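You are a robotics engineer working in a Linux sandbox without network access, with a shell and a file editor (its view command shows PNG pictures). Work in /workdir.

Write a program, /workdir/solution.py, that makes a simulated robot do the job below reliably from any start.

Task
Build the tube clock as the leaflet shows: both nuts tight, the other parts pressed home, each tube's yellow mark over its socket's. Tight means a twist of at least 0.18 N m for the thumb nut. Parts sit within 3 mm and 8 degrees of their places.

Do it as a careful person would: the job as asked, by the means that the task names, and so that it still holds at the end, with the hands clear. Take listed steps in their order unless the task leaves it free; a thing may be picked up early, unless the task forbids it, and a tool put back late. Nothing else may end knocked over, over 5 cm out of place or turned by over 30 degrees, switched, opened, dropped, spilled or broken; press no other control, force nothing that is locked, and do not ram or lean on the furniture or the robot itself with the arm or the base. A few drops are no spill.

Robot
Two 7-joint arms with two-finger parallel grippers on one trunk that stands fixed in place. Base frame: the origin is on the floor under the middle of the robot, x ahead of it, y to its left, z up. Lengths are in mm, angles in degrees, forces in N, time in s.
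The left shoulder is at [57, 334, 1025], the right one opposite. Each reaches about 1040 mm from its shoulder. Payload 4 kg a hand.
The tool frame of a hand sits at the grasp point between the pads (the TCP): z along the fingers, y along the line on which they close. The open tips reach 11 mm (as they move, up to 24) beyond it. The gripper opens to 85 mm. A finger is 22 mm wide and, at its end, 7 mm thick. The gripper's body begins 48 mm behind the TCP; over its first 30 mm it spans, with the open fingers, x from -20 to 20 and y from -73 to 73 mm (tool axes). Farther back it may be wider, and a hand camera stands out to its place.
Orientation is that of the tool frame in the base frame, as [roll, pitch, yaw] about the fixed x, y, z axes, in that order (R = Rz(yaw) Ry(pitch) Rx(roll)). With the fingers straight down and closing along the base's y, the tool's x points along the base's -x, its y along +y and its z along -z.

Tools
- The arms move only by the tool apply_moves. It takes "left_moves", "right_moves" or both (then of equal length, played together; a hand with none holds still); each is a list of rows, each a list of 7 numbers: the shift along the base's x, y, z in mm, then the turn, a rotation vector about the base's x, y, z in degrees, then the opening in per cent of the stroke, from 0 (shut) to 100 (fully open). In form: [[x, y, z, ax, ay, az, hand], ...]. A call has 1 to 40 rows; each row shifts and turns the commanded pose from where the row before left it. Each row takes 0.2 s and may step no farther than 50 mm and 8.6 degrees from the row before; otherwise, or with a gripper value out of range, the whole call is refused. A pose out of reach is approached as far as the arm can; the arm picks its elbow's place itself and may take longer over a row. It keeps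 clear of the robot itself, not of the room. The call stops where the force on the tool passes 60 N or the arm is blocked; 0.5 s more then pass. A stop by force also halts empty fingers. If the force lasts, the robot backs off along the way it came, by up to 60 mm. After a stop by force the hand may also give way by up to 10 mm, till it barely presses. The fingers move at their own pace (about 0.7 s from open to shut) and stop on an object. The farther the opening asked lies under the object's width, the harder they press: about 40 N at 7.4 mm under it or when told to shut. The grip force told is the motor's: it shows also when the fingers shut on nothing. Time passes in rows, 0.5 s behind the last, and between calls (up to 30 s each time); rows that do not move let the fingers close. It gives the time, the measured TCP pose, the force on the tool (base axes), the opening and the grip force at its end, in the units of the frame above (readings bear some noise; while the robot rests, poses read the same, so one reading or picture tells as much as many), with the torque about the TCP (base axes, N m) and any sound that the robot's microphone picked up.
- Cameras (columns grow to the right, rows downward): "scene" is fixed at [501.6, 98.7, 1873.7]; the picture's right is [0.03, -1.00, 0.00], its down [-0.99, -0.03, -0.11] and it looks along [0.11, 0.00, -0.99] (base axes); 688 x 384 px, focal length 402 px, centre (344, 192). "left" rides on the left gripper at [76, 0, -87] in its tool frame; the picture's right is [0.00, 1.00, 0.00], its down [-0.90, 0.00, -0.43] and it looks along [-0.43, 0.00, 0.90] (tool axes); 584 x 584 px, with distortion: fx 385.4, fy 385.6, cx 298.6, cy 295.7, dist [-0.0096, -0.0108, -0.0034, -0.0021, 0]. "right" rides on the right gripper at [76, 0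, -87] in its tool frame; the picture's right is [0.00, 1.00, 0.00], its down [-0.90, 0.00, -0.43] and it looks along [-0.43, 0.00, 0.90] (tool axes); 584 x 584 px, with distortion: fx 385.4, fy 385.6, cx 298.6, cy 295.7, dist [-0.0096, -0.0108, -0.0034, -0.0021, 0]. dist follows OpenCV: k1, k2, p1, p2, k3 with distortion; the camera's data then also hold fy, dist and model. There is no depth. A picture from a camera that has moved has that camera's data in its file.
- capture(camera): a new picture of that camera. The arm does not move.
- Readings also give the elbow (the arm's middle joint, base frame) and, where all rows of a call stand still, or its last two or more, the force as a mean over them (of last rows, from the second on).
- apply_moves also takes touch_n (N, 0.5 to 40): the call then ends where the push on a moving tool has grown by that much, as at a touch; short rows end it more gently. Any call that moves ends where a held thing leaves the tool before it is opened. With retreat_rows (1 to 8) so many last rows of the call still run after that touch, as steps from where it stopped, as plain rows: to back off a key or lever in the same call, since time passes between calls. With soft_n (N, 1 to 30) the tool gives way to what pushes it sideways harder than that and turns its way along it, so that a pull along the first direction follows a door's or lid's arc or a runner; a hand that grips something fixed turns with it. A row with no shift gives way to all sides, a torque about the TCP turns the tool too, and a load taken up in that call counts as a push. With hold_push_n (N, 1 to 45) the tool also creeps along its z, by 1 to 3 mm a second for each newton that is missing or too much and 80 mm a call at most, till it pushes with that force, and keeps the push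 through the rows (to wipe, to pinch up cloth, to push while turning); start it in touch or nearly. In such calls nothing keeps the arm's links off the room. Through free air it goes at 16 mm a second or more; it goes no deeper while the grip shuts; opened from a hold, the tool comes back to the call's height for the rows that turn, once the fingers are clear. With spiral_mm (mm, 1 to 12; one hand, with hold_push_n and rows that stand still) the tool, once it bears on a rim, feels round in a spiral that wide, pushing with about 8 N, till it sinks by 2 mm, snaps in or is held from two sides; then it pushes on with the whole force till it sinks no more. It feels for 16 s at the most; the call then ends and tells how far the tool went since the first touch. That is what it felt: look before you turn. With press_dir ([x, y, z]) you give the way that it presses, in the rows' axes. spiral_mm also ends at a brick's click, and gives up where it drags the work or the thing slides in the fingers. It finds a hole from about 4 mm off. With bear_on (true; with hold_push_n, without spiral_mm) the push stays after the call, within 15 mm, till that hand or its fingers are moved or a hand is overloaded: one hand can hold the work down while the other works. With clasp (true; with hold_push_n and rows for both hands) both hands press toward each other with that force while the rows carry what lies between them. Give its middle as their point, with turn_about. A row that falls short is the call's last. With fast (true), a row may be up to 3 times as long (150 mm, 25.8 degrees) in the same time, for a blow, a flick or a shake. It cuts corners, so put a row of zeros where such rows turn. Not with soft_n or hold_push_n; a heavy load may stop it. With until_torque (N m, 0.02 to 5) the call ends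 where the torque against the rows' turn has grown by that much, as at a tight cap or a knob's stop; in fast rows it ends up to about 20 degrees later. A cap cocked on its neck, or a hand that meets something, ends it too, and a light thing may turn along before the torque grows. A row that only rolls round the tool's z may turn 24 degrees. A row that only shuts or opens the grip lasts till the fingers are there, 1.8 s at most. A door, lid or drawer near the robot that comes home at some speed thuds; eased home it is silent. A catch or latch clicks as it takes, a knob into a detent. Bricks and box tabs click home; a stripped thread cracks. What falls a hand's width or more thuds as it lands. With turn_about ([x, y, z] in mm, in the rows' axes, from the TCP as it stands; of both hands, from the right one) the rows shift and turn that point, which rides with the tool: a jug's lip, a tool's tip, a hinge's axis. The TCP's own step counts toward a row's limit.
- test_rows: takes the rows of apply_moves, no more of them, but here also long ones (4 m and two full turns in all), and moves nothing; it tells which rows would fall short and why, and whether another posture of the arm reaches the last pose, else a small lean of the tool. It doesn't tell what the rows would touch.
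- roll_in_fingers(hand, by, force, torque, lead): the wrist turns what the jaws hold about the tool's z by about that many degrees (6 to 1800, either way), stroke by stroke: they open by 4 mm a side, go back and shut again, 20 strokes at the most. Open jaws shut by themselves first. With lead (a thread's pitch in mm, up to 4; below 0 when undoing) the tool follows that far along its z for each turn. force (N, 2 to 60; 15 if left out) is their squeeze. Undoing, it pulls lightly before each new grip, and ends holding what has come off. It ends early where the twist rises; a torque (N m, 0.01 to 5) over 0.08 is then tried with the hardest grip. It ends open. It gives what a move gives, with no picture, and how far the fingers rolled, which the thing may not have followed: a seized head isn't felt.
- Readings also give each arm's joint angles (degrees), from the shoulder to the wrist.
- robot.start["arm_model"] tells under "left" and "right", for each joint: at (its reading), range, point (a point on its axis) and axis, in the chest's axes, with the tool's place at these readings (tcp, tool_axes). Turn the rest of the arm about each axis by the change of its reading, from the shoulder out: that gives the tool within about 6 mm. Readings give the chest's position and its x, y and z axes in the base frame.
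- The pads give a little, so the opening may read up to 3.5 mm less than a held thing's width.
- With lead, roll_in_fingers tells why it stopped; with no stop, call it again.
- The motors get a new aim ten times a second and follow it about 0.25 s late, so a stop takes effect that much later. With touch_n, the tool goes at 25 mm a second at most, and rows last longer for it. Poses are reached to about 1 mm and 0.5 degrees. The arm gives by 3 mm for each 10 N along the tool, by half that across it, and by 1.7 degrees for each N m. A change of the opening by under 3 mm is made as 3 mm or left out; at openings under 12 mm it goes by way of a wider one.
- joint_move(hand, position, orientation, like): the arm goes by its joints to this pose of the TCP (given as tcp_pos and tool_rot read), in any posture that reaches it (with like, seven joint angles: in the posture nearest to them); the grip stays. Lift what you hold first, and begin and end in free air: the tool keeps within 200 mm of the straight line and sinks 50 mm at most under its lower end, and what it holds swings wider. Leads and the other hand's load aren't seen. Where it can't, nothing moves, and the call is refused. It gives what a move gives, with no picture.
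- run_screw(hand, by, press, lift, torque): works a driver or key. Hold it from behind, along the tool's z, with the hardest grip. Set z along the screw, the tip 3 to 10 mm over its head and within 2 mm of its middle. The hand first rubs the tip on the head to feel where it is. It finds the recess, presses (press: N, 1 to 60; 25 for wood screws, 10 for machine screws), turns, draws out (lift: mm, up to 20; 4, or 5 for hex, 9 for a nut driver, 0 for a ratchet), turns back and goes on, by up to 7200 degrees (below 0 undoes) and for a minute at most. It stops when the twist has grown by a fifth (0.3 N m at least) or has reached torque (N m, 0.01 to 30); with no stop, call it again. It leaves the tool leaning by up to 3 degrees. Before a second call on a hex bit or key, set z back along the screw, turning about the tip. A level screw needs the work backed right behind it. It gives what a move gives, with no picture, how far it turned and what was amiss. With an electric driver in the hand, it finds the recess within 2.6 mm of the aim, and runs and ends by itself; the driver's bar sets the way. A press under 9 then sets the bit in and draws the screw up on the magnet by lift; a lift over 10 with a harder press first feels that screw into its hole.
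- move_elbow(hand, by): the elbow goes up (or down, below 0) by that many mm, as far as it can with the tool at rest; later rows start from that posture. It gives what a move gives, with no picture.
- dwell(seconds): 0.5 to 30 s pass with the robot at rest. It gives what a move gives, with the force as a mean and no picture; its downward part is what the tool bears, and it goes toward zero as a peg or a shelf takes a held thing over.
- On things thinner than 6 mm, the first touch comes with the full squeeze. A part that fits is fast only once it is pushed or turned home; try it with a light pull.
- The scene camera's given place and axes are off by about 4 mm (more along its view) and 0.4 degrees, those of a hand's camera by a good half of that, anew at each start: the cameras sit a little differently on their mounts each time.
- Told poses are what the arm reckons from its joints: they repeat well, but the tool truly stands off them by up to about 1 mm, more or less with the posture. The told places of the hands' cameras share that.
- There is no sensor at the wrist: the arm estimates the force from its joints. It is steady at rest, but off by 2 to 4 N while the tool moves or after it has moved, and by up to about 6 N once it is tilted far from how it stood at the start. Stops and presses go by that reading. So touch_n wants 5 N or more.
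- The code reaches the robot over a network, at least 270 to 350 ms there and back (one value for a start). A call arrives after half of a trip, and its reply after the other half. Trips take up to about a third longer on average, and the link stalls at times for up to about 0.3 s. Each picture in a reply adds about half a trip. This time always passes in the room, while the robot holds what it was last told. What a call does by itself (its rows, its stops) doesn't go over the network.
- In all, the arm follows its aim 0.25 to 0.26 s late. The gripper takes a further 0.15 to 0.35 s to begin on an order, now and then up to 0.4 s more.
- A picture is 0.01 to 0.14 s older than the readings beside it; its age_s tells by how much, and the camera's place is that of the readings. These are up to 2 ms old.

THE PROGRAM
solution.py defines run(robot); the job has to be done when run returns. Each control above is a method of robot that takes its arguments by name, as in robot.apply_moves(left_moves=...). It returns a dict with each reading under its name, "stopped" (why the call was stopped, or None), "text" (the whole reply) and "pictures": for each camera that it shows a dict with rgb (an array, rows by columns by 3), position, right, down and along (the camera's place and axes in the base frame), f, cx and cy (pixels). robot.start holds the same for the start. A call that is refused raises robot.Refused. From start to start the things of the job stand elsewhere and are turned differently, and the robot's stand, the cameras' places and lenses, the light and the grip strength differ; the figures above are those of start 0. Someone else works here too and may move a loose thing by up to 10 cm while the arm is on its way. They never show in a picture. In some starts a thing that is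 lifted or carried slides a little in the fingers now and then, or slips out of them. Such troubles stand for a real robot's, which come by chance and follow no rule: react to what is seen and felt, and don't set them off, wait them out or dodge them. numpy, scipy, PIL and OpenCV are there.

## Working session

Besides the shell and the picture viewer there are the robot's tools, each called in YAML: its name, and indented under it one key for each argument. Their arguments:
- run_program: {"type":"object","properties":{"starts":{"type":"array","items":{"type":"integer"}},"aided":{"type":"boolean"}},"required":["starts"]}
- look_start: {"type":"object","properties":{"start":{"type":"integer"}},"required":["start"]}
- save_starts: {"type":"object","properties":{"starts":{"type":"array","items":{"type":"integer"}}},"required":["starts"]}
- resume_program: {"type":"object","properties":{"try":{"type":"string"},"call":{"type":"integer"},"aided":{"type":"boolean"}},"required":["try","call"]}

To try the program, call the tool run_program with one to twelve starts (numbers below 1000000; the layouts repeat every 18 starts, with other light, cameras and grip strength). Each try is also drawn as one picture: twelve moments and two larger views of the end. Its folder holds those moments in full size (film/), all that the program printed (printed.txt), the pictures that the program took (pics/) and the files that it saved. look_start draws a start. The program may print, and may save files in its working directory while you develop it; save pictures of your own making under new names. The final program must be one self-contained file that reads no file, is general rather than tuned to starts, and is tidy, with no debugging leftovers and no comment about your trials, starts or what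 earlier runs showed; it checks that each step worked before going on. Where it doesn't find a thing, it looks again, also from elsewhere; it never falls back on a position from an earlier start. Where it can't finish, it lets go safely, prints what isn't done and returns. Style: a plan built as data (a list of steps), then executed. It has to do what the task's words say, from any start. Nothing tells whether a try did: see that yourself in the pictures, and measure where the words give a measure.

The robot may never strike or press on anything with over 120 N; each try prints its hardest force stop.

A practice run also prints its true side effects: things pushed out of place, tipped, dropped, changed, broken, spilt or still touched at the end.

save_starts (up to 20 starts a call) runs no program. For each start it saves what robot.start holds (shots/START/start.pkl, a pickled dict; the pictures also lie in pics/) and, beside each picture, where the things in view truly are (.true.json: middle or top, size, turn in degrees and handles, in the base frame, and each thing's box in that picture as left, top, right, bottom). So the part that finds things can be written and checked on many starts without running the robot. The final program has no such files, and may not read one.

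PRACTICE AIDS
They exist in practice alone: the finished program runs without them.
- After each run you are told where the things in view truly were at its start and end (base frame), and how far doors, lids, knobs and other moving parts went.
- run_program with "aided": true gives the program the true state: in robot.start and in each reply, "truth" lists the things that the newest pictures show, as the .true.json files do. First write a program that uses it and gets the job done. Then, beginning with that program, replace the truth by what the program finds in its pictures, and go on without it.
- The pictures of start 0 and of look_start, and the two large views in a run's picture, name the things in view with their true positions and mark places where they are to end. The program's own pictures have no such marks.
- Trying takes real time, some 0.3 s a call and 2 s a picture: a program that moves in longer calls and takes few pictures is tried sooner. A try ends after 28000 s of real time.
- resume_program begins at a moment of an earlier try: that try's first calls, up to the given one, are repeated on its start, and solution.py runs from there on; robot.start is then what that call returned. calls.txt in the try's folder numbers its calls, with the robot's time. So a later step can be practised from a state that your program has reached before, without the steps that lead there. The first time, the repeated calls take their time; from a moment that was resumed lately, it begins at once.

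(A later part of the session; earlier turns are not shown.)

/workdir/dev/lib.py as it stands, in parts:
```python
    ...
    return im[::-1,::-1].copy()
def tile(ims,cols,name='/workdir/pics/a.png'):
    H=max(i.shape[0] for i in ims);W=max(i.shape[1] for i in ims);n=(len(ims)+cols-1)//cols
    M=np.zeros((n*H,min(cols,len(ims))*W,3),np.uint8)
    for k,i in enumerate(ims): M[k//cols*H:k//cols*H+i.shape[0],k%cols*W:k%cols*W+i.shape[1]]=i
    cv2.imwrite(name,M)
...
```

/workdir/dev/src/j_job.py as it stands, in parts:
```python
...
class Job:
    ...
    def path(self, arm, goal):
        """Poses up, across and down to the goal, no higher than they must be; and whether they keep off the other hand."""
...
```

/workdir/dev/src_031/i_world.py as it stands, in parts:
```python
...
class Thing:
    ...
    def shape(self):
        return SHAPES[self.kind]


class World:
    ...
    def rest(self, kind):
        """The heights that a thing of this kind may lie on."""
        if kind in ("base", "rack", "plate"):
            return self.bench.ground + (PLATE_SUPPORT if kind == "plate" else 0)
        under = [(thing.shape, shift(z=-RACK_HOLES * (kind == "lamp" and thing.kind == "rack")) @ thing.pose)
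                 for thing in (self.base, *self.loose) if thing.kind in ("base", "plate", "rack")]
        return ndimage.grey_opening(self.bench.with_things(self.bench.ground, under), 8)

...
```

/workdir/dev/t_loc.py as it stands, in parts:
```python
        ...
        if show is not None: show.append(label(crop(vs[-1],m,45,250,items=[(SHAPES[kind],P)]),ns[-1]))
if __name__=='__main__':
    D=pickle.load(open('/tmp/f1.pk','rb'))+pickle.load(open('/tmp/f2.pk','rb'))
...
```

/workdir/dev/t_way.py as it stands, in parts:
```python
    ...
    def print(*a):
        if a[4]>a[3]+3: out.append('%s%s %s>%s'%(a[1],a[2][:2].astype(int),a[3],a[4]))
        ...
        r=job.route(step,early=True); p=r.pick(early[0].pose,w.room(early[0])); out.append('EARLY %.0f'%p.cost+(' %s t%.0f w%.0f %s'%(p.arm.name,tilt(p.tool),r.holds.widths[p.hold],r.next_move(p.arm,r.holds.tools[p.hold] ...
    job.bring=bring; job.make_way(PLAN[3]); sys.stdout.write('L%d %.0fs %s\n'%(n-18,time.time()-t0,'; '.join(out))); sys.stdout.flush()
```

run_program:
  starts: [72,73,74,75,76,77,78,79,80]

```text
start 72: the program ran to its end; ended at 1502 s after 534 calls; force stops 0; side effects: none; picture: runs/032_start72/film.png
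truly, at the start (base frame, mm): cover plate middle [717.0, -220.0, 776.0], turned -90.0 degrees; driver module middle [610.0, -171.0, 770.0], turned -132.0 degrees; timer module middle [796.0, -26.0, 757.0], turned 5.0 degrees; power module middle [535.0, -155.0, 773.0], turned 156.0 degrees; thumb nut middle [544.0, -87.0, 769.0], turned 25.0 degrees; setting knob middle [532.0, -237.0, 770.0], turned 96.0 degrees; colon lamp middle [562.0, 264.0, 793.0], turned -90.0 degrees; thumb nut middle [660.0, -343.0, 769.0], turned 175.0 degrees; setting knob middle [593.0, -112.0, 770.0], turned 140.0 degrees; colon lamp middle [632.0, 264.0, 793.0], turned -90.0 degrees; number tube middle [554.0, 185.0, 772.0], turned -118.0 degrees; number tube middle [674.0, 384.0, 772.0], turned -175.0 degrees; number tube middle [733.0, 382.0, 772.0], turned -148.0 degrees; number tube middle [749.0, 223.0, 772.0], turned 175.0 degrees; number tube middle [632.0, 529.0, 760.0], turned 58.0 degrees; number tube middle [791.0, 180.0, 766.0], turned -3.0 degrees
truly, at the end (base frame, mm): cover plate middle [689.0, 51.0, 822.0], turned -91.0 degrees; thumb nut middle [689.0, 158.0, 832.0], turned -148.0 degrees; setting knob middle [689.0, 82.0, 852.0], turned -131.0 degrees; thumb nut middle [689.0, -58.0, 832.0], turned 70.0 degrees; number tube middle [554.0, 184.0, 772.0], turned -118.0 degrees; number tube middle [674.0, 384.0, 772.0], turned -175.0 degrees; number tube middle [733.0, 382.0, 772.0], turned -148.0 degrees; number tube middle [749.0, 223.0, 772.0], turned 175.0 degrees; number tube middle [632.0, 529.0, 760.0], turned 58.0 degrees; number tube middle [791.0, 180.0, 766.0], turned -3.0 degrees; blue press top middle [631.0, -443.0, 850.0], turned to 0.0 degrees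 (shut 0.0, open 20.0); gel bottle cap middle [631.0, -443.0, 836.0], turned 154.0 degrees; hand gel bottle middle [631.0, -443.0, 794.0], turned 154.0 degrees
truly, parts that move: blue press top turns from 0 (shut) to 20 (open) degrees: 0 at the start, 0 to 0 on the way, 0 at the end
972 s, knob 1: the knob isn't fast
1043 s, knob 2: the knob isn't where it was
1076 s, knob 2: the knob lies where the fingers can't get at it
1097 s, knob 2: the knob lies where the fingers can't get at it
1115 s, knob 2: the knob isn't where it was
1143 s, knob 2: the knob isn't where it was
1251 s, knob 2: the knob isn't where it was
1357 s, knob 2: the knob isn't where it was
1378 s, knob 2: the knob isn't where it was
1404 s, knob 2: the knob lies where the fingers can't get at it
1421 s, knob 2: the knob lies where the fingers can't get at it
1476 s, knob 2: the knob lies where the fingers can't get at it
1496 s, knob 2: the knob isn't where it was
Giving up, as the step 'knob 2' failed 12 times. Not done: knob 2, lamp 1, lamp 2, tube 1, tube 2, tube 3, tube 4, tube 5, tube 6.

start 73: the program ran to its end; ended at 1810 s after 648 calls; force stops 0; side effects: none; picture: runs/032_start73/film.png
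truly, at the start (base frame, mm): cover plate middle [667.0, -320.0, 776.0], turned -90.0 degrees; driver module middle [510.0, -372.0, 770.0], turned -93.0 degrees; timer module middle [522.0, -251.0, 769.0], turned -93.0 degrees; power module middle [547.0, -469.0, 769.0], turned -126.0 degrees; thumb nut middle [503.0, -129.0, 769.0], turned -89.0 degrees; setting knob middle [568.0, -326.0, 770.0], turned 87.0 degrees; colon lamp middle [512.0, 164.0, 793.0], turned -90.0 degrees; thumb nut middle [496.0, -49.0, 769.0], turned -153.0 degrees; setting knob middle [457.0, -429.0, 770.0], turned -117.0 degrees; colon lamp middle [582.0, 164.0, 793.0], turned -90.0 degrees; number tube middle [682.0, 143.0, 772.0], turned -144.0 degrees; number tube middle [640.0, 208.0, 772.0], turned -135.0 degrees; number tube middle [515.0, 4.0, 772.0], turned 98.0 degrees; number tube middle [628.0, 282.0, 772.0], turned -57.0 degrees; number tube middle [520.0, 86.0, 772.0], turned -158.0 degrees; number tube middle [679.0, 275.0, 772.0], turned -91.0 degrees
truly, at the end (base frame, mm): cover plate middle [639.0, -50.0, 822.0], turned -90.0 degrees; thumb nut middle [639.0, 59.0, 832.0], turned -87.0 degrees; setting knob middle [639.0, -18.0, 835.0], turned -168.0 degrees; colon lamp middle [582.0, -93.0, 821.0], turned 8.0 degrees; thumb nut middle [640.0, -157.0, 832.0], turned -71.0 degrees; setting knob middle [639.0, -80.0, 835.0], turned -91.0 degrees; colon lamp middle [582.0, -5.0, 821.0], turned 30.0 degrees; number tube middle [582.0, -123.0, 829.0], turned -87.0 degrees; number tube middle [582.0, 53.0, 829.0], turned -90.0 degrees; number tube middle [582.0, -35.0, 829.0], turned -94.0 degrees; number tube middle [583.0, -152.0, 829.0], turned -92.0 degrees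; number tube middle [582.0, -64.0, 829.0], turned -88.0 degrees; number tube middle [582.0, 24.0, 829.0], turned -91.0 degrees; blue press top middle [581.0, -543.0, 850.0], turned to 0.0 degrees (shut 0.0, open 20.0); gel bottle cap middle [581.0, -543.0, 836.0], turned 154.0 degrees; hand gel bottle middle [581.0, -543.0, 794.0], turned 154.0 degrees
truly, parts that move: blue press top turns from 0 (shut) to 20 (open) degrees: 0 at the start, 0 to 0 on the way, 0 at the end
The clock is built.

start 74: the program ran to its end; ended at 1978 s after 729 calls; force stops 0; side effects: none; picture: runs/032_start74/film.png
truly, at the start (base frame, mm): cover plate middle [717.0, -170.0, 776.0], turned -90.0 degrees; driver module middle [541.0, 107.0, 770.0], turned 162.0 degrees; timer module middle [599.0, -142.0, 769.0], turned 137.0 degrees; power module middle [612.0, -292.0, 773.0], turned -23.0 degrees; thumb nut middle [504.0, -71.0, 769.0], turned 109.0 degrees; setting knob middle [659.0, -207.0, 770.0], turned 18.0 degrees; colon lamp middle [562.0, 314.0, 793.0], turned -90.0 degrees; thumb nut middle [567.0, 41.0, 769.0], turned 118.0 degrees; setting knob middle [590.0, -212.0, 770.0], turned -4.0 degrees; colon lamp middle [632.0, 314.0, 793.0], turned -90.0 degrees; number tube middle [732.0, 440.0, 772.0], turned -141.0 degrees; number tube middle [522.0, 490.0, 772.0], turned -57.0 degrees; number tube middle [597.0, 256.0, 772.0], turned -135.0 degrees; number tube middle [663.0, 572.0, 760.0], turned 141.0 degrees; number tube middle [747.0, 296.0, 772.0], turned -34.0 degrees; number tube middle [594.0, 516.0, 770.0], turned 114.0 degrees
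truly, at the end (base frame, mm): cover plate middle [689.0, 99.0, 822.0], turned -91.0 degrees; driver module middle [690.0, 163.0, 802.0], turned -90.0 degrees; timer module middle [689.0, 100.0, 802.0], turned -91.0 degrees; thumb nut middle [690.0, 208.0, 832.0], turned 143.0 degrees; setting knob middle [688.0, 69.0, 835.0], turned -94.0 degrees; colon lamp middle [631.0, 56.0, 821.0], turned 109.0 degrees; thumb nut middle [688.0, -8.0, 832.0], turned 70.0 degrees; setting knob middle [689.0, 131.0, 835.0], turned -38.0 degrees; colon lamp middle [632.0, 144.0, 821.0], turned 176.0 degrees; number tube middle [631.0, 27.0, 829.0], turned -87.0 degrees; number tube middle [632.0, 115.0, 829.0], turned -88.0 degrees; number tube middle [632.0, 86.0, 829.0], turned -88.0 degrees; number tube middle [633.0, 174.0, 829.0], turned -94.0 degrees; number tube middle [631.0, -2.0, 829.0], turned -87.0 degrees; number tube middle [633.0, 203.0, 829.0], turned -91.0 degrees; blue press top middle [631.0, -393.0, 850.0], turned to 0.0 degrees (shut 0.0, open 20.0)
truly, parts that move: blue press top turns from 0 (shut) to 20 (open) degrees: 0 at the start, 0 to 0 on the way, 0 at the end
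894 s, knob 1: the knob isn't where it was
1580 s, tube 5: the fingers missed the tube
1613 s, tube 5: the fingers missed the tube
The clock is built.

start 75: the program ran to its end; ended at 1944 s after 732 calls; force stops 0; side effects: none; picture: runs/032_start75/film.png
truly, at the start (base frame, mm): cover plate middle [767.0, -270.0, 776.0], turned -90.0 degrees; driver module middle [848.0, -15.0, 757.0], turned -80.0 degrees; timer module middle [696.0, -165.0, 769.0], turned 124.0 degrees; power module middle [577.0, -350.0, 773.0], turned 145.0 degrees; thumb nut middle [658.0, -251.0, 769.0], turned -67.0 degrees; setting knob middle [604.0, -9.0, 770.0], turned -114.0 degrees; colon lamp middle [612.0, 214.0, 793.0], turned -90.0 degrees; thumb nut middle [612.0, -164.0, 769.0], turned 162.0 degrees; setting knob middle [600.0, -120.0, 770.0], turned -131.0 degrees; colon lamp middle [682.0, 214.0, 793.0], turned -90.0 degrees; number tube middle [710.0, 421.0, 768.0], turned 66.0 degrees; number tube middle [822.0, 133.0, 768.0], turned 22.0 degrees; number tube middle [573.0, 156.0, 772.0], turned 27.0 degrees; number tube middle [738.0, 240.0, 772.0], turned -66.0 degrees; number tube middle [622.0, 44.0, 772.0], turned -44.0 degrees; number tube middle [584.0, 399.0, 772.0], turned 105.0 degrees
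truly, at the end (base frame, mm): cover plate middle [725.0, -2.0, 822.0], turned -90.0 degrees; driver module middle [726.0, 62.0, 802.0], turned -90.0 degrees; timer module middle [726.0, -1.0, 802.0], turned -90.0 degrees; power module middle [726.0, -64.0, 805.0], turned -90.0 degrees; thumb nut middle [726.0, -109.0, 832.0], turned 123.0 degrees; setting knob middle [726.0, -32.0, 835.0], turned -60.0 degrees; colon lamp middle [669.0, 43.0, 821.0], turned 160.0 degrees; thumb nut middle [726.0, 107.0, 832.0], turned -81.0 degrees; setting knob middle [726.0, 30.0, 835.0], turned -155.0 degrees; colon lamp middle [669.0, -45.0, 821.0], turned -34.0 degrees; number tube middle [669.0, 13.0, 829.0], turned -89.0 degrees; number tube middle [669.0, -104.0, 829.0], turned -91.0 degrees; number tube middle [669.0, 72.0, 829.0], turned -89.0 degrees; number tube middle [669.0, -16.0, 829.0], turned -89.0 degrees; number tube middle [669.0, 101.0, 829.0], turned -86.0 degrees; number tube middle [669.0, -75.0, 829.0], turned -90.0 degrees
106 s, driver module: the driver isn't in the right hand as it should be
500 s, thumb nut 1: the nut isn't in the right hand as it should be
1266 s, tube 1: the tube isn't where it was
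1362 s, tube 1: the tube has shifted in the fingers
The clock is built.

start 76: the program ran to its end; ended at 1844 s after 675 calls; force stops 0; side effects: none; picture: runs/032_start76/film.png
truly, at the start (base frame, mm): cover plate middle [667.0, -270.0, 776.0], turned -90.0 degrees; driver module middle [490.0, -19.0, 770.0], turned -77.0 degrees; timer module middle [469.0, -190.0, 769.0], turned -66.0 degrees; power module middle [475.0, -142.0, 773.0], turned -83.0 degrees; thumb nut middle [462.0, 73.0, 769.0], turned -18.0 degrees; setting knob middle [560.0, -226.0, 770.0], turned -90.0 degrees; colon lamp middle [512.0, 214.0, 793.0], turned -90.0 degrees; thumb nut middle [502.0, -367.0, 769.0], turned 109.0 degrees; setting knob middle [453.0, -357.0, 770.0], turned -66.0 degrees; colon lamp middle [582.0, 214.0, 793.0], turned -90.0 degrees; number tube middle [546.0, 365.0, 772.0], turned -10.0 degrees; number tube middle [661.0, 161.0, 772.0], turned -115.0 degrees; number tube middle [810.0, -27.0, 760.0], turned 159.0 degrees; number tube middle [660.0, 379.0, 772.0], turned -49.0 degrees; number tube middle [513.0, 131.0, 772.0], turned 57.0 degrees; number tube middle [461.0, 321.0, 771.0], turned -61.0 degrees
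truly, at the end (base frame, mm): cover plate middle [639.0, 2.0, 822.0], turned -90.0 degrees; driver module middle [639.0, 64.0, 802.0], turned -90.0 degrees; timer module middle [639.0, 1.0, 802.0], turned -90.0 degrees; power module middle [639.0, -62.0, 805.0], turned -90.0 degrees; thumb nut middle [639.0, 109.0, 832.0], turned 141.0 degrees; setting knob middle [639.0, 32.0, 835.0], turned -67.0 degrees; colon lamp middle [582.0, -43.0, 821.0], turned 47.0 degrees; thumb nut middle [640.0, -107.0, 832.0], turned 72.0 degrees; setting knob middle [639.0, -30.0, 835.0], turned 140.0 degrees; colon lamp middle [582.0, 45.0, 821.0], turned 112.0 degrees; number tube middle [583.0, -102.0, 829.0], turned -91.0 degrees; number tube middle [582.0, -14.0, 829.0], turned -91.0 degrees; number tube middle [582.0, -73.0, 829.0], turned -92.0 degrees; number tube middle [582.0, 74.0, 829.0], turned -90.0 degrees; number tube middle [582.0, 15.0, 829.0], turned -90.0 degrees; number tube middle [582.0, 103.0, 829.0], turned -89.0 degrees
truly, parts that move: blue press top turns from 0 (shut) to 20 (open) degrees: 0 at the start, 0 to 0 on the way, 0 at the end
260 s, cover plate: the plate isn't in the right hand as it should be
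603 s, thumb nut 2: the nut isn't in the right hand as it should be
1388 s, tube 4: the tube isn't in the left hand as it should be
1412 s, tube 4: the tube isn't where it was
The clock is built.

start 77: the program ran to its end; ended at 2355 s after 925 calls; force stops 0; side effects: none; picture: runs/032_start77/film.png
truly, at the start (base frame, mm): cover plate middle [767.0, -220.0, 776.0], turned -90.0 degrees; driver module middle [583.0, -3.0, 770.0], turned 46.0 degrees; timer module middle [674.0, -140.0, 769.0], turned -106.0 degrees; power module middle [655.0, -384.0, 759.0], turned 25.0 degrees; thumb nut middle [560.0, -274.0, 769.0], turned -137.0 degrees; setting knob middle [636.0, -261.0, 770.0], turned 139.0 degrees; colon lamp middle [612.0, 264.0, 793.0], turned -90.0 degrees; thumb nut middle [574.0, -155.0, 769.0], turned 25.0 degrees; setting knob middle [626.0, -187.0, 770.0], turned 70.0 degrees; colon lamp middle [682.0, 264.0, 793.0], turned -90.0 degrees; number tube middle [790.0, 305.0, 772.0], turned -149.0 degrees; number tube middle [715.0, 296.0, 772.0], turned 3.0 degrees; number tube middle [822.0, 196.0, 767.0], turned -8.0 degrees; number tube middle [740.0, 238.0, 772.0], turned 5.0 degrees; number tube middle [584.0, 136.0, 772.0], turned -105.0 degrees; number tube middle [809.0, 476.0, 766.0], turned 39.0 degrees
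truly, at the end (base frame, mm): cover plate middle [710.0, 48.0, 822.0], turned -91.0 degrees; thumb nut middle [710.0, -60.0, 832.0], turned 101.0 degrees; setting knob middle [711.0, 79.0, 835.0], turned 74.0 degrees; colon lamp middle [653.0, 5.0, 821.0], turned -50.0 degrees; thumb nut middle [712.0, 156.0, 832.0], turned -165.0 degrees; setting knob middle [711.0, 17.0, 835.0], turned 69.0 degrees; colon lamp middle [654.0, 93.0, 821.0], turned -167.0 degrees; number tube middle [655.0, 122.0, 829.0], turned -89.0 degrees; number tube middle [654.0, 34.0, 829.0], turned -91.0 degrees; number tube middle [824.0, 194.0, 767.0], turned -50.0 degrees; number tube middle [654.0, 63.0, 829.0], turned -88.0 degrees; number tube middle [655.0, 151.0, 829.0], turned -93.0 degrees; number tube middle [653.0, -24.0, 829.0], turned -89.0 degrees; blue press top middle [681.0, -443.0, 850.0], turned to 0.0 degrees (shut 0.0, open 20.0); gel bottle cap middle [681.0, -443.0, 836.0], turned 154.0 degrees; hand gel bottle middle [681.0, -443.0, 794.0], turned 154.0 degrees
truly, parts that move: blue press top turns from 0 (shut) to 20 (open) degrees: 0 at the start, 0 to 0 on the way, 0 at the end
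1615 s, tube 4: the tube has shifted in the fingers
1747 s, tube 5: something is in the way of the fingers at the tube
1856 s, tube 5: the tube has shifted in the fingers
1957 s, tube 6: the fingers missed the tube
1988 s, tube 6: the tube lies where the fingers can't get at it
2009 s, tube 6: the tube isn't where it was
2034 s, tube 6: the tube lies where the fingers can't get at it
2053 s, tube 6: the tube lies where the fingers can't get at it
2070 s, tube 6: the tube lies where the fingers can't get at it
2109 s, tube 6: the tube lies where the fingers can't get at it
2153 s, tube 6: the tube lies where the fingers can't get at it
2170 s, tube 6: the tube lies where the fingers can't get at it
2190 s, tube 6: the tube isn't where it was
2226 s, tube 6: the tube isn't where it was
2348 s, tube 6: the tube lies where the fingers can't get at it
Giving up, as the step 'tube 6' failed 12 times. Not done: tube 6.

start 78: the program ran to its end; ended at 1924 s after 681 calls; force stops 0; side effects: none; picture: runs/032_start78/film.png
truly, at the start (base frame, mm): cover plate middle [717.0, -220.0, 776.0], turned -90.0 degrees; driver module middle [756.0, 90.0, 770.0], turned 37.0 degrees; timer module middle [759.0, -2.0, 769.0], turned 38.0 degrees; power module middle [633.0, -357.0, 773.0], turned -67.0 degrees; thumb nut middle [528.0, 28.0, 769.0], turned -67.0 degrees; setting knob middle [525.0, -73.0, 770.0], turned 165.0 degrees; colon lamp middle [562.0, 264.0, 793.0], turned -90.0 degrees; thumb nut middle [505.0, -194.0, 769.0], turned 3.0 degrees; setting knob middle [589.0, -112.0, 770.0], turned -102.0 degrees; colon lamp middle [632.0, 264.0, 793.0], turned -90.0 degrees; number tube middle [594.0, 375.0, 772.0], turned -170.0 degrees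; number tube middle [731.0, 275.0, 772.0], turned -128.0 degrees; number tube middle [512.0, 384.0, 772.0], turned -171.0 degrees; number tube middle [708.0, 352.0, 772.0], turned 74.0 degrees; number tube middle [575.0, 144.0, 772.0], turned -22.0 degrees; number tube middle [668.0, 339.0, 772.0], turned -163.0 degrees
truly, at the end (base frame, mm): cover plate middle [689.0, 49.0, 822.0], turned -91.0 degrees; driver module middle [689.0, 112.0, 802.0], turned -90.0 degrees; timer module middle [689.0, 49.0, 802.0], turned -91.0 degrees; power module middle [688.0, -14.0, 805.0], turned -91.0 degrees; thumb nut middle [688.0, -59.0, 832.0], turned 169.0 degrees; setting knob middle [689.0, 80.0, 835.0], turned -140.0 degrees; colon lamp middle [632.0, 94.0, 821.0], turned -126.0 degrees; thumb nut middle [690.0, 157.0, 832.0], turned 23.0 degrees; setting knob middle [688.0, 18.0, 835.0], turned 119.0 degrees; colon lamp middle [631.0, 6.0, 821.0], turned -96.0 degrees; number tube middle [631.0, -53.0, 829.0], turned -92.0 degrees; number tube middle [632.0, 152.0, 829.0], turned -87.0 degrees; number tube middle [631.0, 35.0, 829.0], turned -93.0 degrees; number tube middle [632.0, 64.0, 829.0], turned -92.0 degrees; number tube middle [631.0, -24.0, 829.0], turned -89.0 degrees; number tube middle [632.0, 123.0, 829.0], turned -94.0 degrees
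truly, parts that move: blue press top turns from 0 (shut) to 20 (open) degrees: 0 at the start, 0 to 0 on the way, 0 at the end
950 s, knob 2: the knob isn't where it was
1727 s, tube 5: the tube has shifted in the fingers
The clock is built.

start 79: the program ran to its end; ended at 1976 s after 747 calls; force stops 0; side effects: none; picture: runs/032_start79/film.png
truly, at the start (base frame, mm): cover plate middle [767.0, -220.0, 776.0], turned -90.0 degrees; driver module middle [604.0, -69.0, 770.0], turned -153.0 degrees; timer module middle [578.0, -293.0, 769.0], turned 57.0 degrees; power module middle [625.0, -382.0, 760.0], turned 114.0 degrees; thumb nut middle [613.0, 12.0, 769.0], turned 83.0 degrees; setting knob middle [625.0, -241.0, 770.0], turned -124.0 degrees; colon lamp middle [612.0, 264.0, 793.0], turned -90.0 degrees; thumb nut middle [705.0, -123.0, 769.0], turned -136.0 degrees; setting knob middle [698.0, -343.0, 770.0], turned 94.0 degrees; colon lamp middle [682.0, 264.0, 793.0], turned -90.0 degrees; number tube middle [751.0, 364.0, 772.0], turned -137.0 degrees; number tube middle [855.0, 163.0, 760.0], turned -138.0 degrees; number tube middle [617.0, 74.0, 772.0], turned -94.0 degrees; number tube middle [775.0, 240.0, 772.0], turned -6.0 degrees; number tube middle [566.0, 163.0, 772.0], turned 13.0 degrees; number tube middle [585.0, 218.0, 772.0], turned 13.0 degrees
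truly, at the end (base frame, mm): cover plate middle [710.0, 48.0, 822.0], turned -90.0 degrees; thumb nut middle [712.0, 157.0, 832.0], turned -80.0 degrees; setting knob middle [711.0, 80.0, 835.0], turned 55.0 degrees; thumb nut middle [710.0, -59.0, 832.0], turned 127.0 degrees; setting knob middle [711.0, 18.0, 835.0], turned -140.0 degrees; colon lamp middle [654.0, 5.0, 821.0], turned -89.0 degrees; number tube middle [654.0, 63.0, 829.0], turned -93.0 degrees; number tube middle [653.0, -54.0, 829.0], turned -93.0 degrees; number tube middle [655.0, 122.0, 829.0], turned -88.0 degrees; number tube middle [653.0, -25.0, 829.0], turned -92.0 degrees; number tube middle [655.0, 151.0, 829.0], turned -89.0 degrees; number tube middle [654.0, 34.0, 829.0], turned -89.0 degrees; blue press top middle [681.0, -443.0, 850.0], turned to 0.0 degrees (shut 0.0, open 20.0); gel bottle cap middle [681.0, -443.0, 836.0], turned 154.0 degrees; hand gel bottle middle [681.0, -443.0, 794.0], turned 154.0 degrees
truly, parts that move: blue press top turns from 0 (shut) to 20 (open) degrees: 0 at the start, 0 to 0 on the way, 0 at the end
189 s, timer module: the fingers missed the timer
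790 s, thumb nut 2: the nut isn't in the right hand as it should be
1343 s, tube 2: the tube isn't where it was
The clock is built.

start 80: the program ran to its end; ended at 1801 s after 651 calls; force stops 0; side effects: none; picture: runs/032_start80/film.png
truly, at the start (base frame, mm): cover plate middle [717.0, -220.0, 776.0], turned -90.0 degrees; driver module middle [513.0, 51.0, 770.0], turned -34.0 degrees; timer module middle [539.0, -49.0, 769.0], turned 59.0 degrees; power module middle [647.0, -155.0, 773.0], turned 81.0 degrees; thumb nut middle [771.0, 10.0, 762.0], turned -22.0 degrees; setting knob middle [667.0, -358.0, 770.0], turned 82.0 degrees; colon lamp middle [562.0, 264.0, 793.0], turned -90.0 degrees; thumb nut middle [548.0, -246.0, 769.0], turned 167.0 degrees; setting knob middle [513.0, -328.0, 770.0], turned -94.0 degrees; colon lamp middle [632.0, 264.0, 793.0], turned -90.0 degrees; number tube middle [702.0, 236.0, 772.0], turned -58.0 degrees; number tube middle [698.0, 401.0, 772.0], turned 116.0 degrees; number tube middle [687.0, 341.0, 772.0], turned -129.0 degrees; number tube middle [571.0, 141.0, 772.0], turned -134.0 degrees; number tube middle [652.0, 213.0, 772.0], turned -61.0 degrees; number tube middle [754.0, 93.0, 772.0], turned -99.0 degrees
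truly, at the end (base frame, mm): cover plate middle [690.0, 51.0, 822.0], turned -90.0 degrees; driver module middle [690.0, 113.0, 802.0], turned -91.0 degrees; timer module middle [689.0, 50.0, 802.0], turned -90.0 degrees; thumb nut middle [689.0, -58.0, 832.0], turned 144.0 degrees; setting knob middle [689.0, 19.0, 835.0], turned -167.0 degrees; colon lamp middle [633.0, 94.0, 821.0], turned -63.0 degrees; thumb nut middle [690.0, 158.0, 832.0], turned 96.0 degrees; setting knob middle [689.0, 81.0, 835.0], turned 127.0 degrees; colon lamp middle [632.0, 6.0, 821.0], turned 165.0 degrees; number tube middle [632.0, 35.0, 829.0], turned -94.0 degrees; number tube middle [632.0, -24.0, 829.0], turned -91.0 degrees; number tube middle [633.0, 123.0, 829.0], turned -94.0 degrees; number tube middle [632.0, -53.0, 829.0], turned -87.0 degrees; number tube middle [632.0, 64.0, 829.0], turned -90.0 degrees; number tube middle [633.0, 152.0, 829.0], turned -91.0 degrees; blue press top middle [631.0, -443.0, 850.0], turned to 0.0 degrees (shut 0.0, open 20.0)
truly, parts that move: blue press top turns from 0 (shut) to 20 (open) degrees: 0 at the start, 0 to 0 on the way, 0 at the end
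The clock is built.
```

View /workdir/runs/032_start72/film.png

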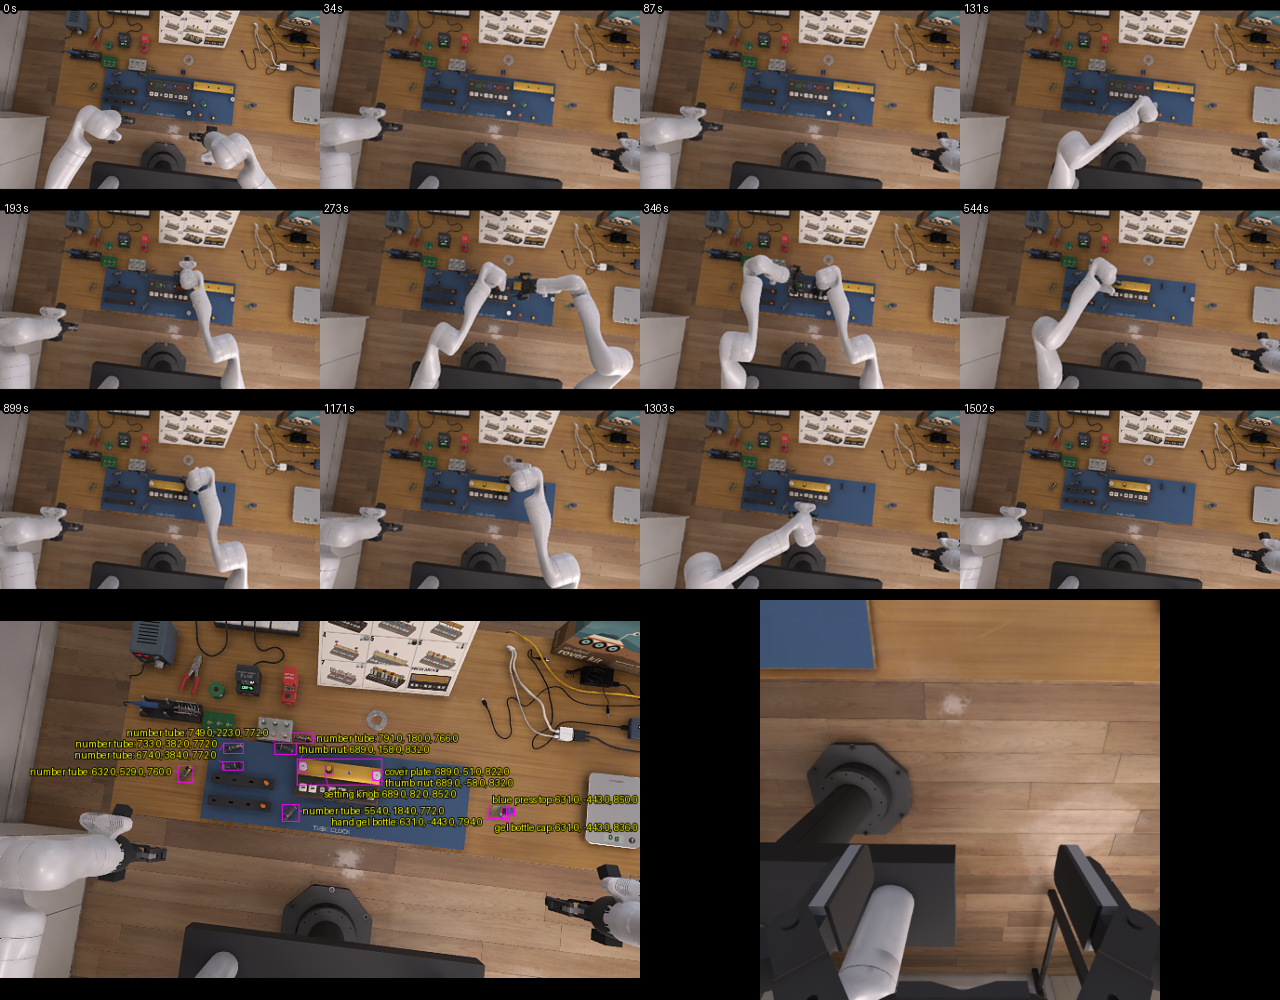

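```bash
cd /workdir; awk '$2>880 && $2<1060' runs/032_start72/calls.txt | tr '\n' ';'; ls runs/032_start72/pics | grep png | sed -n '95,135p' | tr '\n' ' '; cat runs/032_start72/pics/006_right.json
```

```text
253 898.7 s roll_in_fingers;254 900.3 s apply_moves;255 902.0 s apply_moves;256 902.3 s capture;257 906.8 s apply_moves;258 911.2 s apply_moves;259 911.5 s capture;260 914.6 s apply_moves;261 915.0 s capture;262 917.7 s apply_moves;263 919.6 s apply_moves;264 921.2 s apply_moves;265 922.9 s apply_moves;266 923.2 s capture;267 930.9 s apply_moves;268 935.7 s apply_moves;269 936.0 s capture;270 936.9 s capture;271 939.1 s apply_moves;272 939.5 s capture;273 940.4 s capture;274 942.3 s apply_moves;275 942.7 s capture;276 943.5 s capture;277 949.5 s apply_moves;278 951.1 s apply_moves;279 953.5 s apply_moves;280 955.2 s apply_moves;281 955.6 s capture;282 956.5 s capture;283 961.2 s apply_moves;284 963.5 s apply_moves;285 968.5 s apply_moves;286 970.2 s apply_moves;287 971.9 s apply_moves;288 973.2 s apply_moves;289 975.0 s apply_moves;290 979.3 s apply_moves;291 983.4 s apply_moves;292 983.7 s capture;293 985.4 s apply_moves;294 985.8 s capture;295 991.4 s apply_moves;296 991.8 s capture;297 994.7 s apply_moves;298 995.0 s capture;299 997.8 s apply_moves;300 999.7 s apply_moves;301 1001.2 s apply_moves;302 1003.7 s apply_moves;303 1004.0 s capture;304 1009.6 s apply_moves;305 1013.9 s apply_moves;306 1014.2 s capture;307 1015.1 s capture;308 1017.4 s apply_moves;309 1017.8 s capture;310 1018.6 s capture;311 1020.5 s apply_moves;312 1020.9 s capture;313 1021.7 s capture;314 1023.7 s apply_moves;315 1024.1 s capture;316 1024.8 s capture;317 1026.8 s apply_moves;318 1028.9 s apply_moves;319 1030.4 s apply_moves;320 1032.0 s apply_moves;321 1032.4 s capture;322 1033.2 s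 capture;323 1038.5 s apply_moves;324 1041.3 s apply_moves;325 1041.7 s capture;326 1043.2 s apply_moves;327 1043.6 s capture;328 1047.0 s apply_moves;329 1048.3 s apply_moves;330 1051.5 s apply_moves;331 1055.1 s apply_moves;332 1055.5 s capture;333 1057.9 s apply_moves;334 1058.2 s capture;283_right.png 284_left.png 286_right.png 287_left.png 300_right.png 303_left.png 305_left.png 310_left.png 313_left.png 314_right.png 316_left.png 317_right.png 319_left.png 320_right.png 326_left.png 327_right.png 337_left.png 339_left.png 341_left.png 343_left.png 349_left.png 352_left.png 353_right.png 355_left.png 356_right.png 358_left.png 359_right.png 361_left.png 362_right.png 367_left.png 368_right.png 371_left.png 373_left.png 379_left.png 381_left.png 383_left.png 385_left.png 387_left.png 389_left.png 391_left.png 397_left.png {"position": [579.5, -530.0, 1059.5], "right": [0.0017, -1.0, -0.001], "down": [-0.9637, -0.0019, 0.2672], "along": [-0.2672, 0.0005, -0.9637], "f": 385.4, "cx": 298.6, "cy": 295.7, "fy": 385.6, "dist": [-0.0096, -0.0108, -0.0034, -0.0021, 0], "model": "radial", "age_s": 0.027}
```

```bash
cd /workdir; cat > dev/caps.py <<'EOF'
"""caps.py RUN t0 t1 [cols size]: montage of the pictures taken between two robot times"""
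import sys,glob,os,json,cv2,numpy as np
def caps(R):
    R='/workdir/runs/'+R
    calls=[l.split() for l in open(R+'/calls.txt')]
    cs=[(int(c[0]),float(c[1])) for c in calls if c[3]=='capture']
    ps=sorted((p for p in glob.glob(R+'/pics/*.png') if not os.path.basename(p).startswith('000')),key=lambda p:int(os.path.basename(p).split('_')[0]))
    return [(n,t,p) for (n,t),p in zip(cs,ps)],len(cs),len(ps)
if __name__=='__main__':
    L,a,b=caps(sys.argv[1]); print(a,b)
    if ',' in sys.argv[2]: want=[int(x) for x in sys.argv[2].split(',') if x]; L=[x for x in L if x[0] in want]; rest=sys.argv[3:]
    else: L=[x for x in L if float(sys.argv[2])<=x[1]<=float(sys.argv[3])]; rest=sys.argv[4:]
    cols,size=(int(x) for x in rest[:2]) if rest else (4,330)
    box=[int(x) for x in rest[2].split(',')] if len(rest)>2 else (0,0,584,584)
    ims=[]
    for n,t,p in L:
        im=cv2.imread(p)[box[1]:box[3],box[0]:box[2]]; im=cv2.resize(im,(size,size*im.shape[0]//im.shape[1]),interpolation=cv2.INTER_CUBIC if size>im.shape[1] else cv2.INTER_AREA)
        cv2.putText(im,'%d %.0fs %s'%(n,t,os.path.basename(p)[:-4]),(3,14),0,0.45,(0,255,255)); ims.append(im)
        print(n,t,os.path.basename(p),json.load(open(p[:-3]+'json'))['position'])
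    ims+=[ims[0]*0]*(-len(ims)%cols)
    cv2.imwrite('/workdir/pics/a.png',np.vstack([np.hstack(ims[i:i+cols]) for i in range(0,len(ims),cols)]))
EOF
python3 dev/caps.py 032_start72 935 1035 5 300
```

```text
206 206
269 936.0 313_left.png [696.3, 157.1, 970.0]
270 936.9 314_right.png [689.4, -143.7, 987.8]
272 939.5 316_left.png [695.9, 156.5, 957.7]
273 940.4 317_right.png [689.4, -143.7, 987.8]
275 942.7 319_left.png [696.3, 155.6, 953.7]
276 943.5 320_right.png [689.4, -143.6, 987.8]
281 955.6 326_left.png [695.6, 155.4, 943.1]
282 956.5 327_right.png [689.4, -143.6, 987.8]
292 983.7 337_left.png [669.2, 34.9, 1011.5]
294 985.8 339_left.png [669.3, 125.5, 1009.3]
296 991.8 341_left.png [540.4, -255.1, 980.5]
298 995.0 343_left.png [553.9, -296.1, 929.4]
303 1004.0 349_left.png [545.3, -297.6, 913.6]
306 1014.2 352_left.png [719.4, 133.3, 979.6]
307 1015.1 353_right.png [624.9, -157.8, 937.7]
309 1017.8 355_left.png [720.1, 133.8, 968.7]
310 1018.6 356_right.png [624.9, -157.8, 937.7]
312 1020.9 358_left.png [720.6, 132.4, 967.2]
313 1021.7 359_right.png [624.8, -157.9, 937.7]
315 1024.1 361_left.png [720.5, 131.9, 967.6]
316 1024.8 362_right.png [624.7, -157.8, 937.8]
321 1032.4 367_left.png [719.3, 133.0, 990.3]
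322 1033.2 368_right.png [624.9, -157.9, 937.7]
```

View /workdir/pics/a.png

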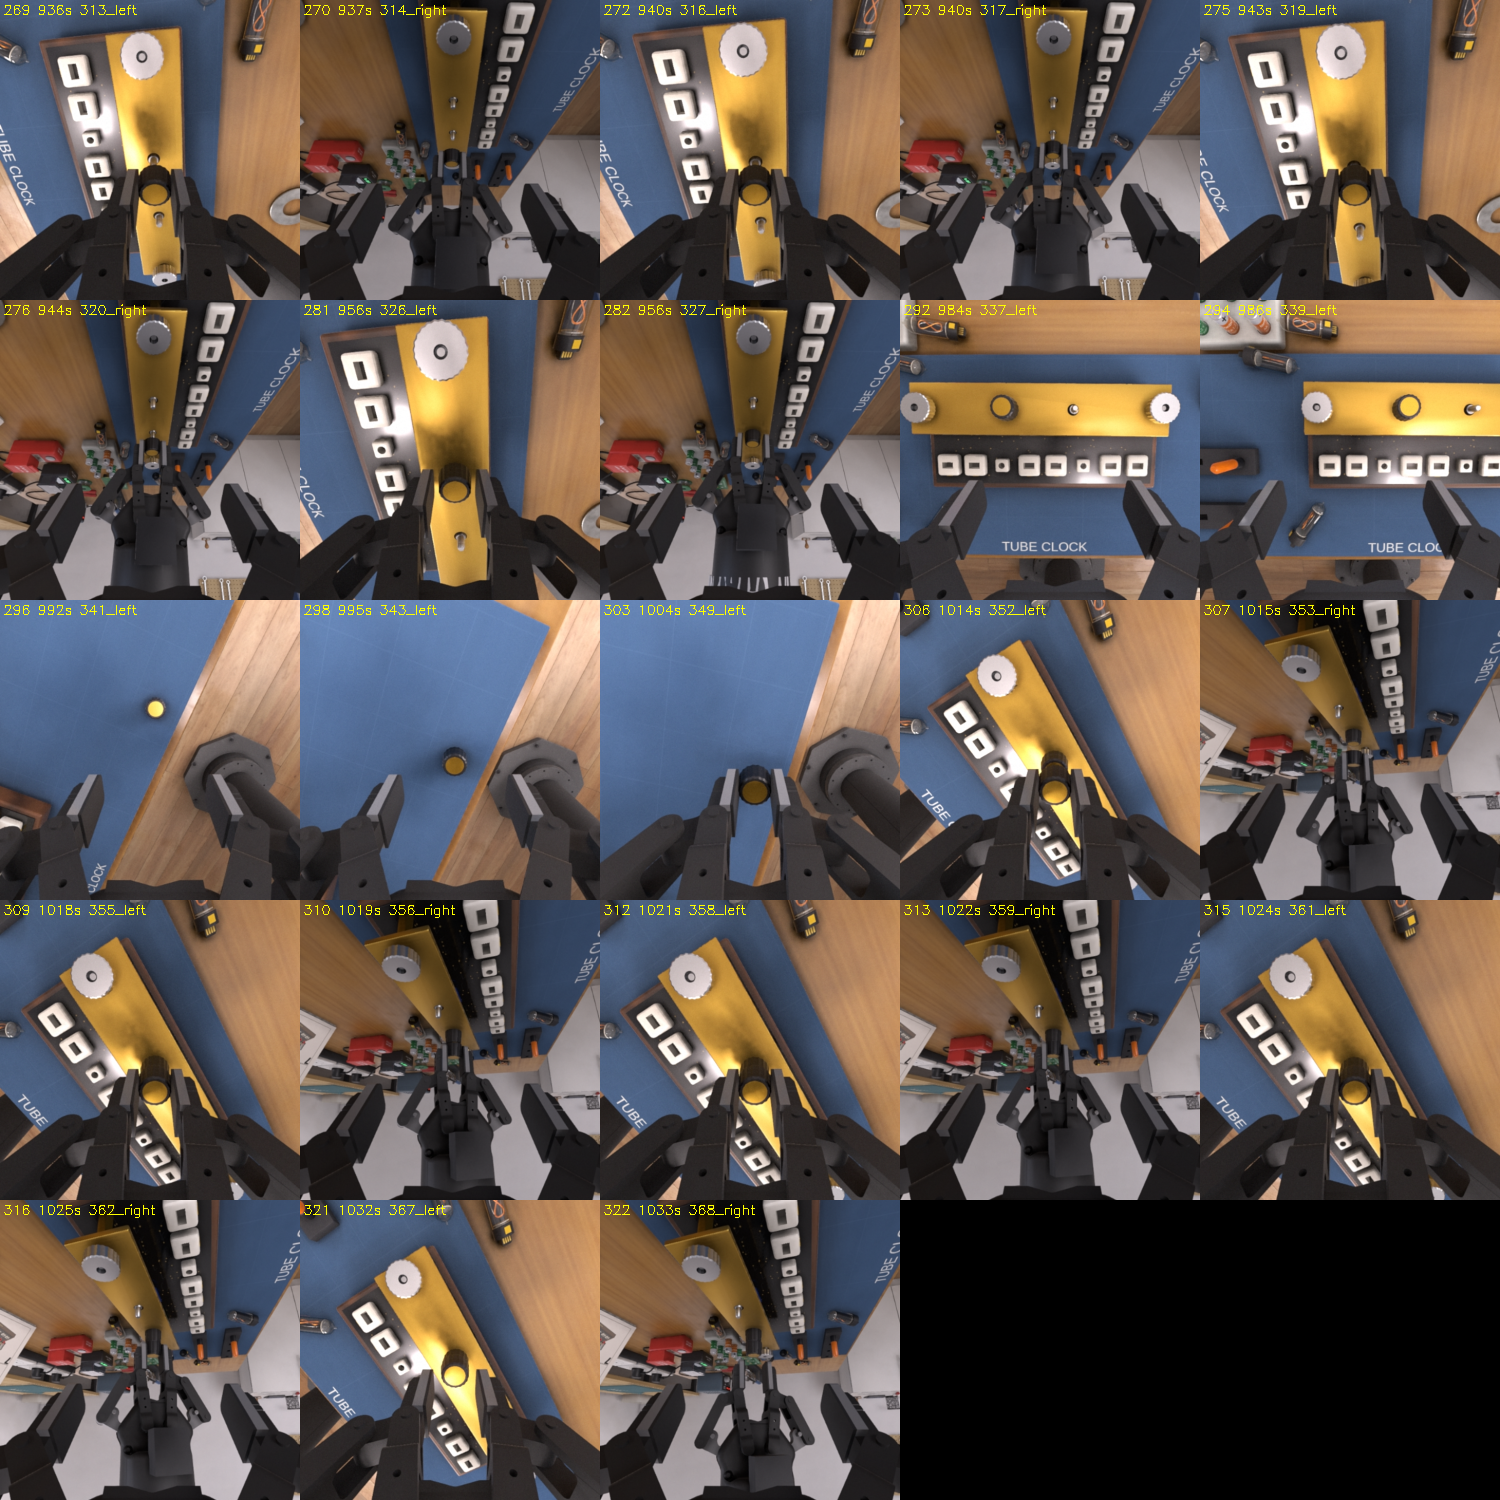

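```bash
cd /workdir; awk '/state.*knob 1/{on=1} /state.*knob 2/{on=0} on' runs/031_start68/log.txt | tail -22 | cut -c1-190; python3 dev/caps.py 032_start72 275,281,276,282,292,294 3 500 170,230,430,490
```

```text
  watch 214 [-1.7  0.8 -0.   0.1 -0.1 -0. ]
  grasp [213, 214] [ 0.  -0.   0.1  0.1  0.4  0. ] 0.93 err [-0.8  0.3  0.4] tilt 0/0 1s
215 apply r touch_n=10 [686.9, 30.0, 873.2] F [0.0, 0.3, -0.9] M [-0.06, 0.02, 0.09] w 21.6 21 J [2, 33, 1, 78, -21] t 806
  base 216 [-0.3 -0.1 -0.  -0. ] 0.9 [661.9  -0.  762.2] []
  watch 217 [-2.   0.7 -0.1  0.1 -0.1 -0. ]
  grasp [216, 217] [ 0.1 -0.  -0.2  0.  -0.1  0. ] 0.91 err [-0.5  0.6  0.4] tilt 1/1 0s
218 apply r touch_n=10 [686.6, 30.8, 866.1] F [-0.6, -1.4, 0.4] M [0.23, -0.03, 0.15] w 21.6 22 J [2, 35, 1, 75, -21] t 809
  base 219 [0.2 0.3 0.1 0. ] 0.87 [662.1   0.3 762.2] []
  watch 220 [-1.7  1.   0.1  0.1 -0.1 -0. ]
  grasp [219, 220] [-0.2 -0.   0.3  0.  -0.1  0. ] 0.82 err [-0.5  0.8  0.9] tilt 0/0 1s
221 apply r touch_n=7 [686.7, 30.4, 853.4] F [-1.5, -1.0, 1.2] M [0.18, -0.14, 0.19] w 21.6 21 J [2, 36, 1, 73, -21] t 816
    > stopped in row 18 (right hand): TOUCH
  # touch [ 0.9 -0.5  0.8 -0.  -0.2  0. ]
222 apply r hold_push_n=32 press_dir=[0, 0, -1] [686.9, 30.4, 850.4] F [-9.6, -5.4, 23.7] M [0.11, 0.08, 0.19] w 21.6 22 J [2, 38, 1, 72, -21] t 818
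    > heard: snap
  # pushed -2.1
223 apply r [687.4, 30.0, 850.1] F [-2.2, -0.4, 0.1] w 27.6 0 J [2, 38, 1, 72, -21] t 820
224 apply r [686.0, 29.9, 855.9] F [-2.3, -1.1, -2.2] w 27.6 0 J [2, 36, 1, 74, -21] t 822
  base 225 [-0.1 -0.3 -0.1  0.1] 0.75 [662.    0.  762.2] []
  watch 226 [-1.9  0.5 -0.1  0.  -0.1  0. ]
  # confirm [ 0.1  0.2  0.5  0.9 -0.3  0. ] 0.79 True
227 apply l [419.5, 480.1, 1060.6] F [0.3, -1.7, -2.1] w 84.7 0 J [4, 91, -1, 78, 24] t 829
206 206
275 942.7 319_left.png [696.3, 155.6, 953.7]
276 943.5 320_right.png [689.4, -143.6, 987.8]
281 955.6 326_left.png [695.6, 155.4, 943.1]
282 956.5 327_right.png [689.4, -143.6, 987.8]
292 983.7 337_left.png [669.2, 34.9, 1011.5]
294 985.8 339_left.png [669.3, 125.5, 1009.3]
```

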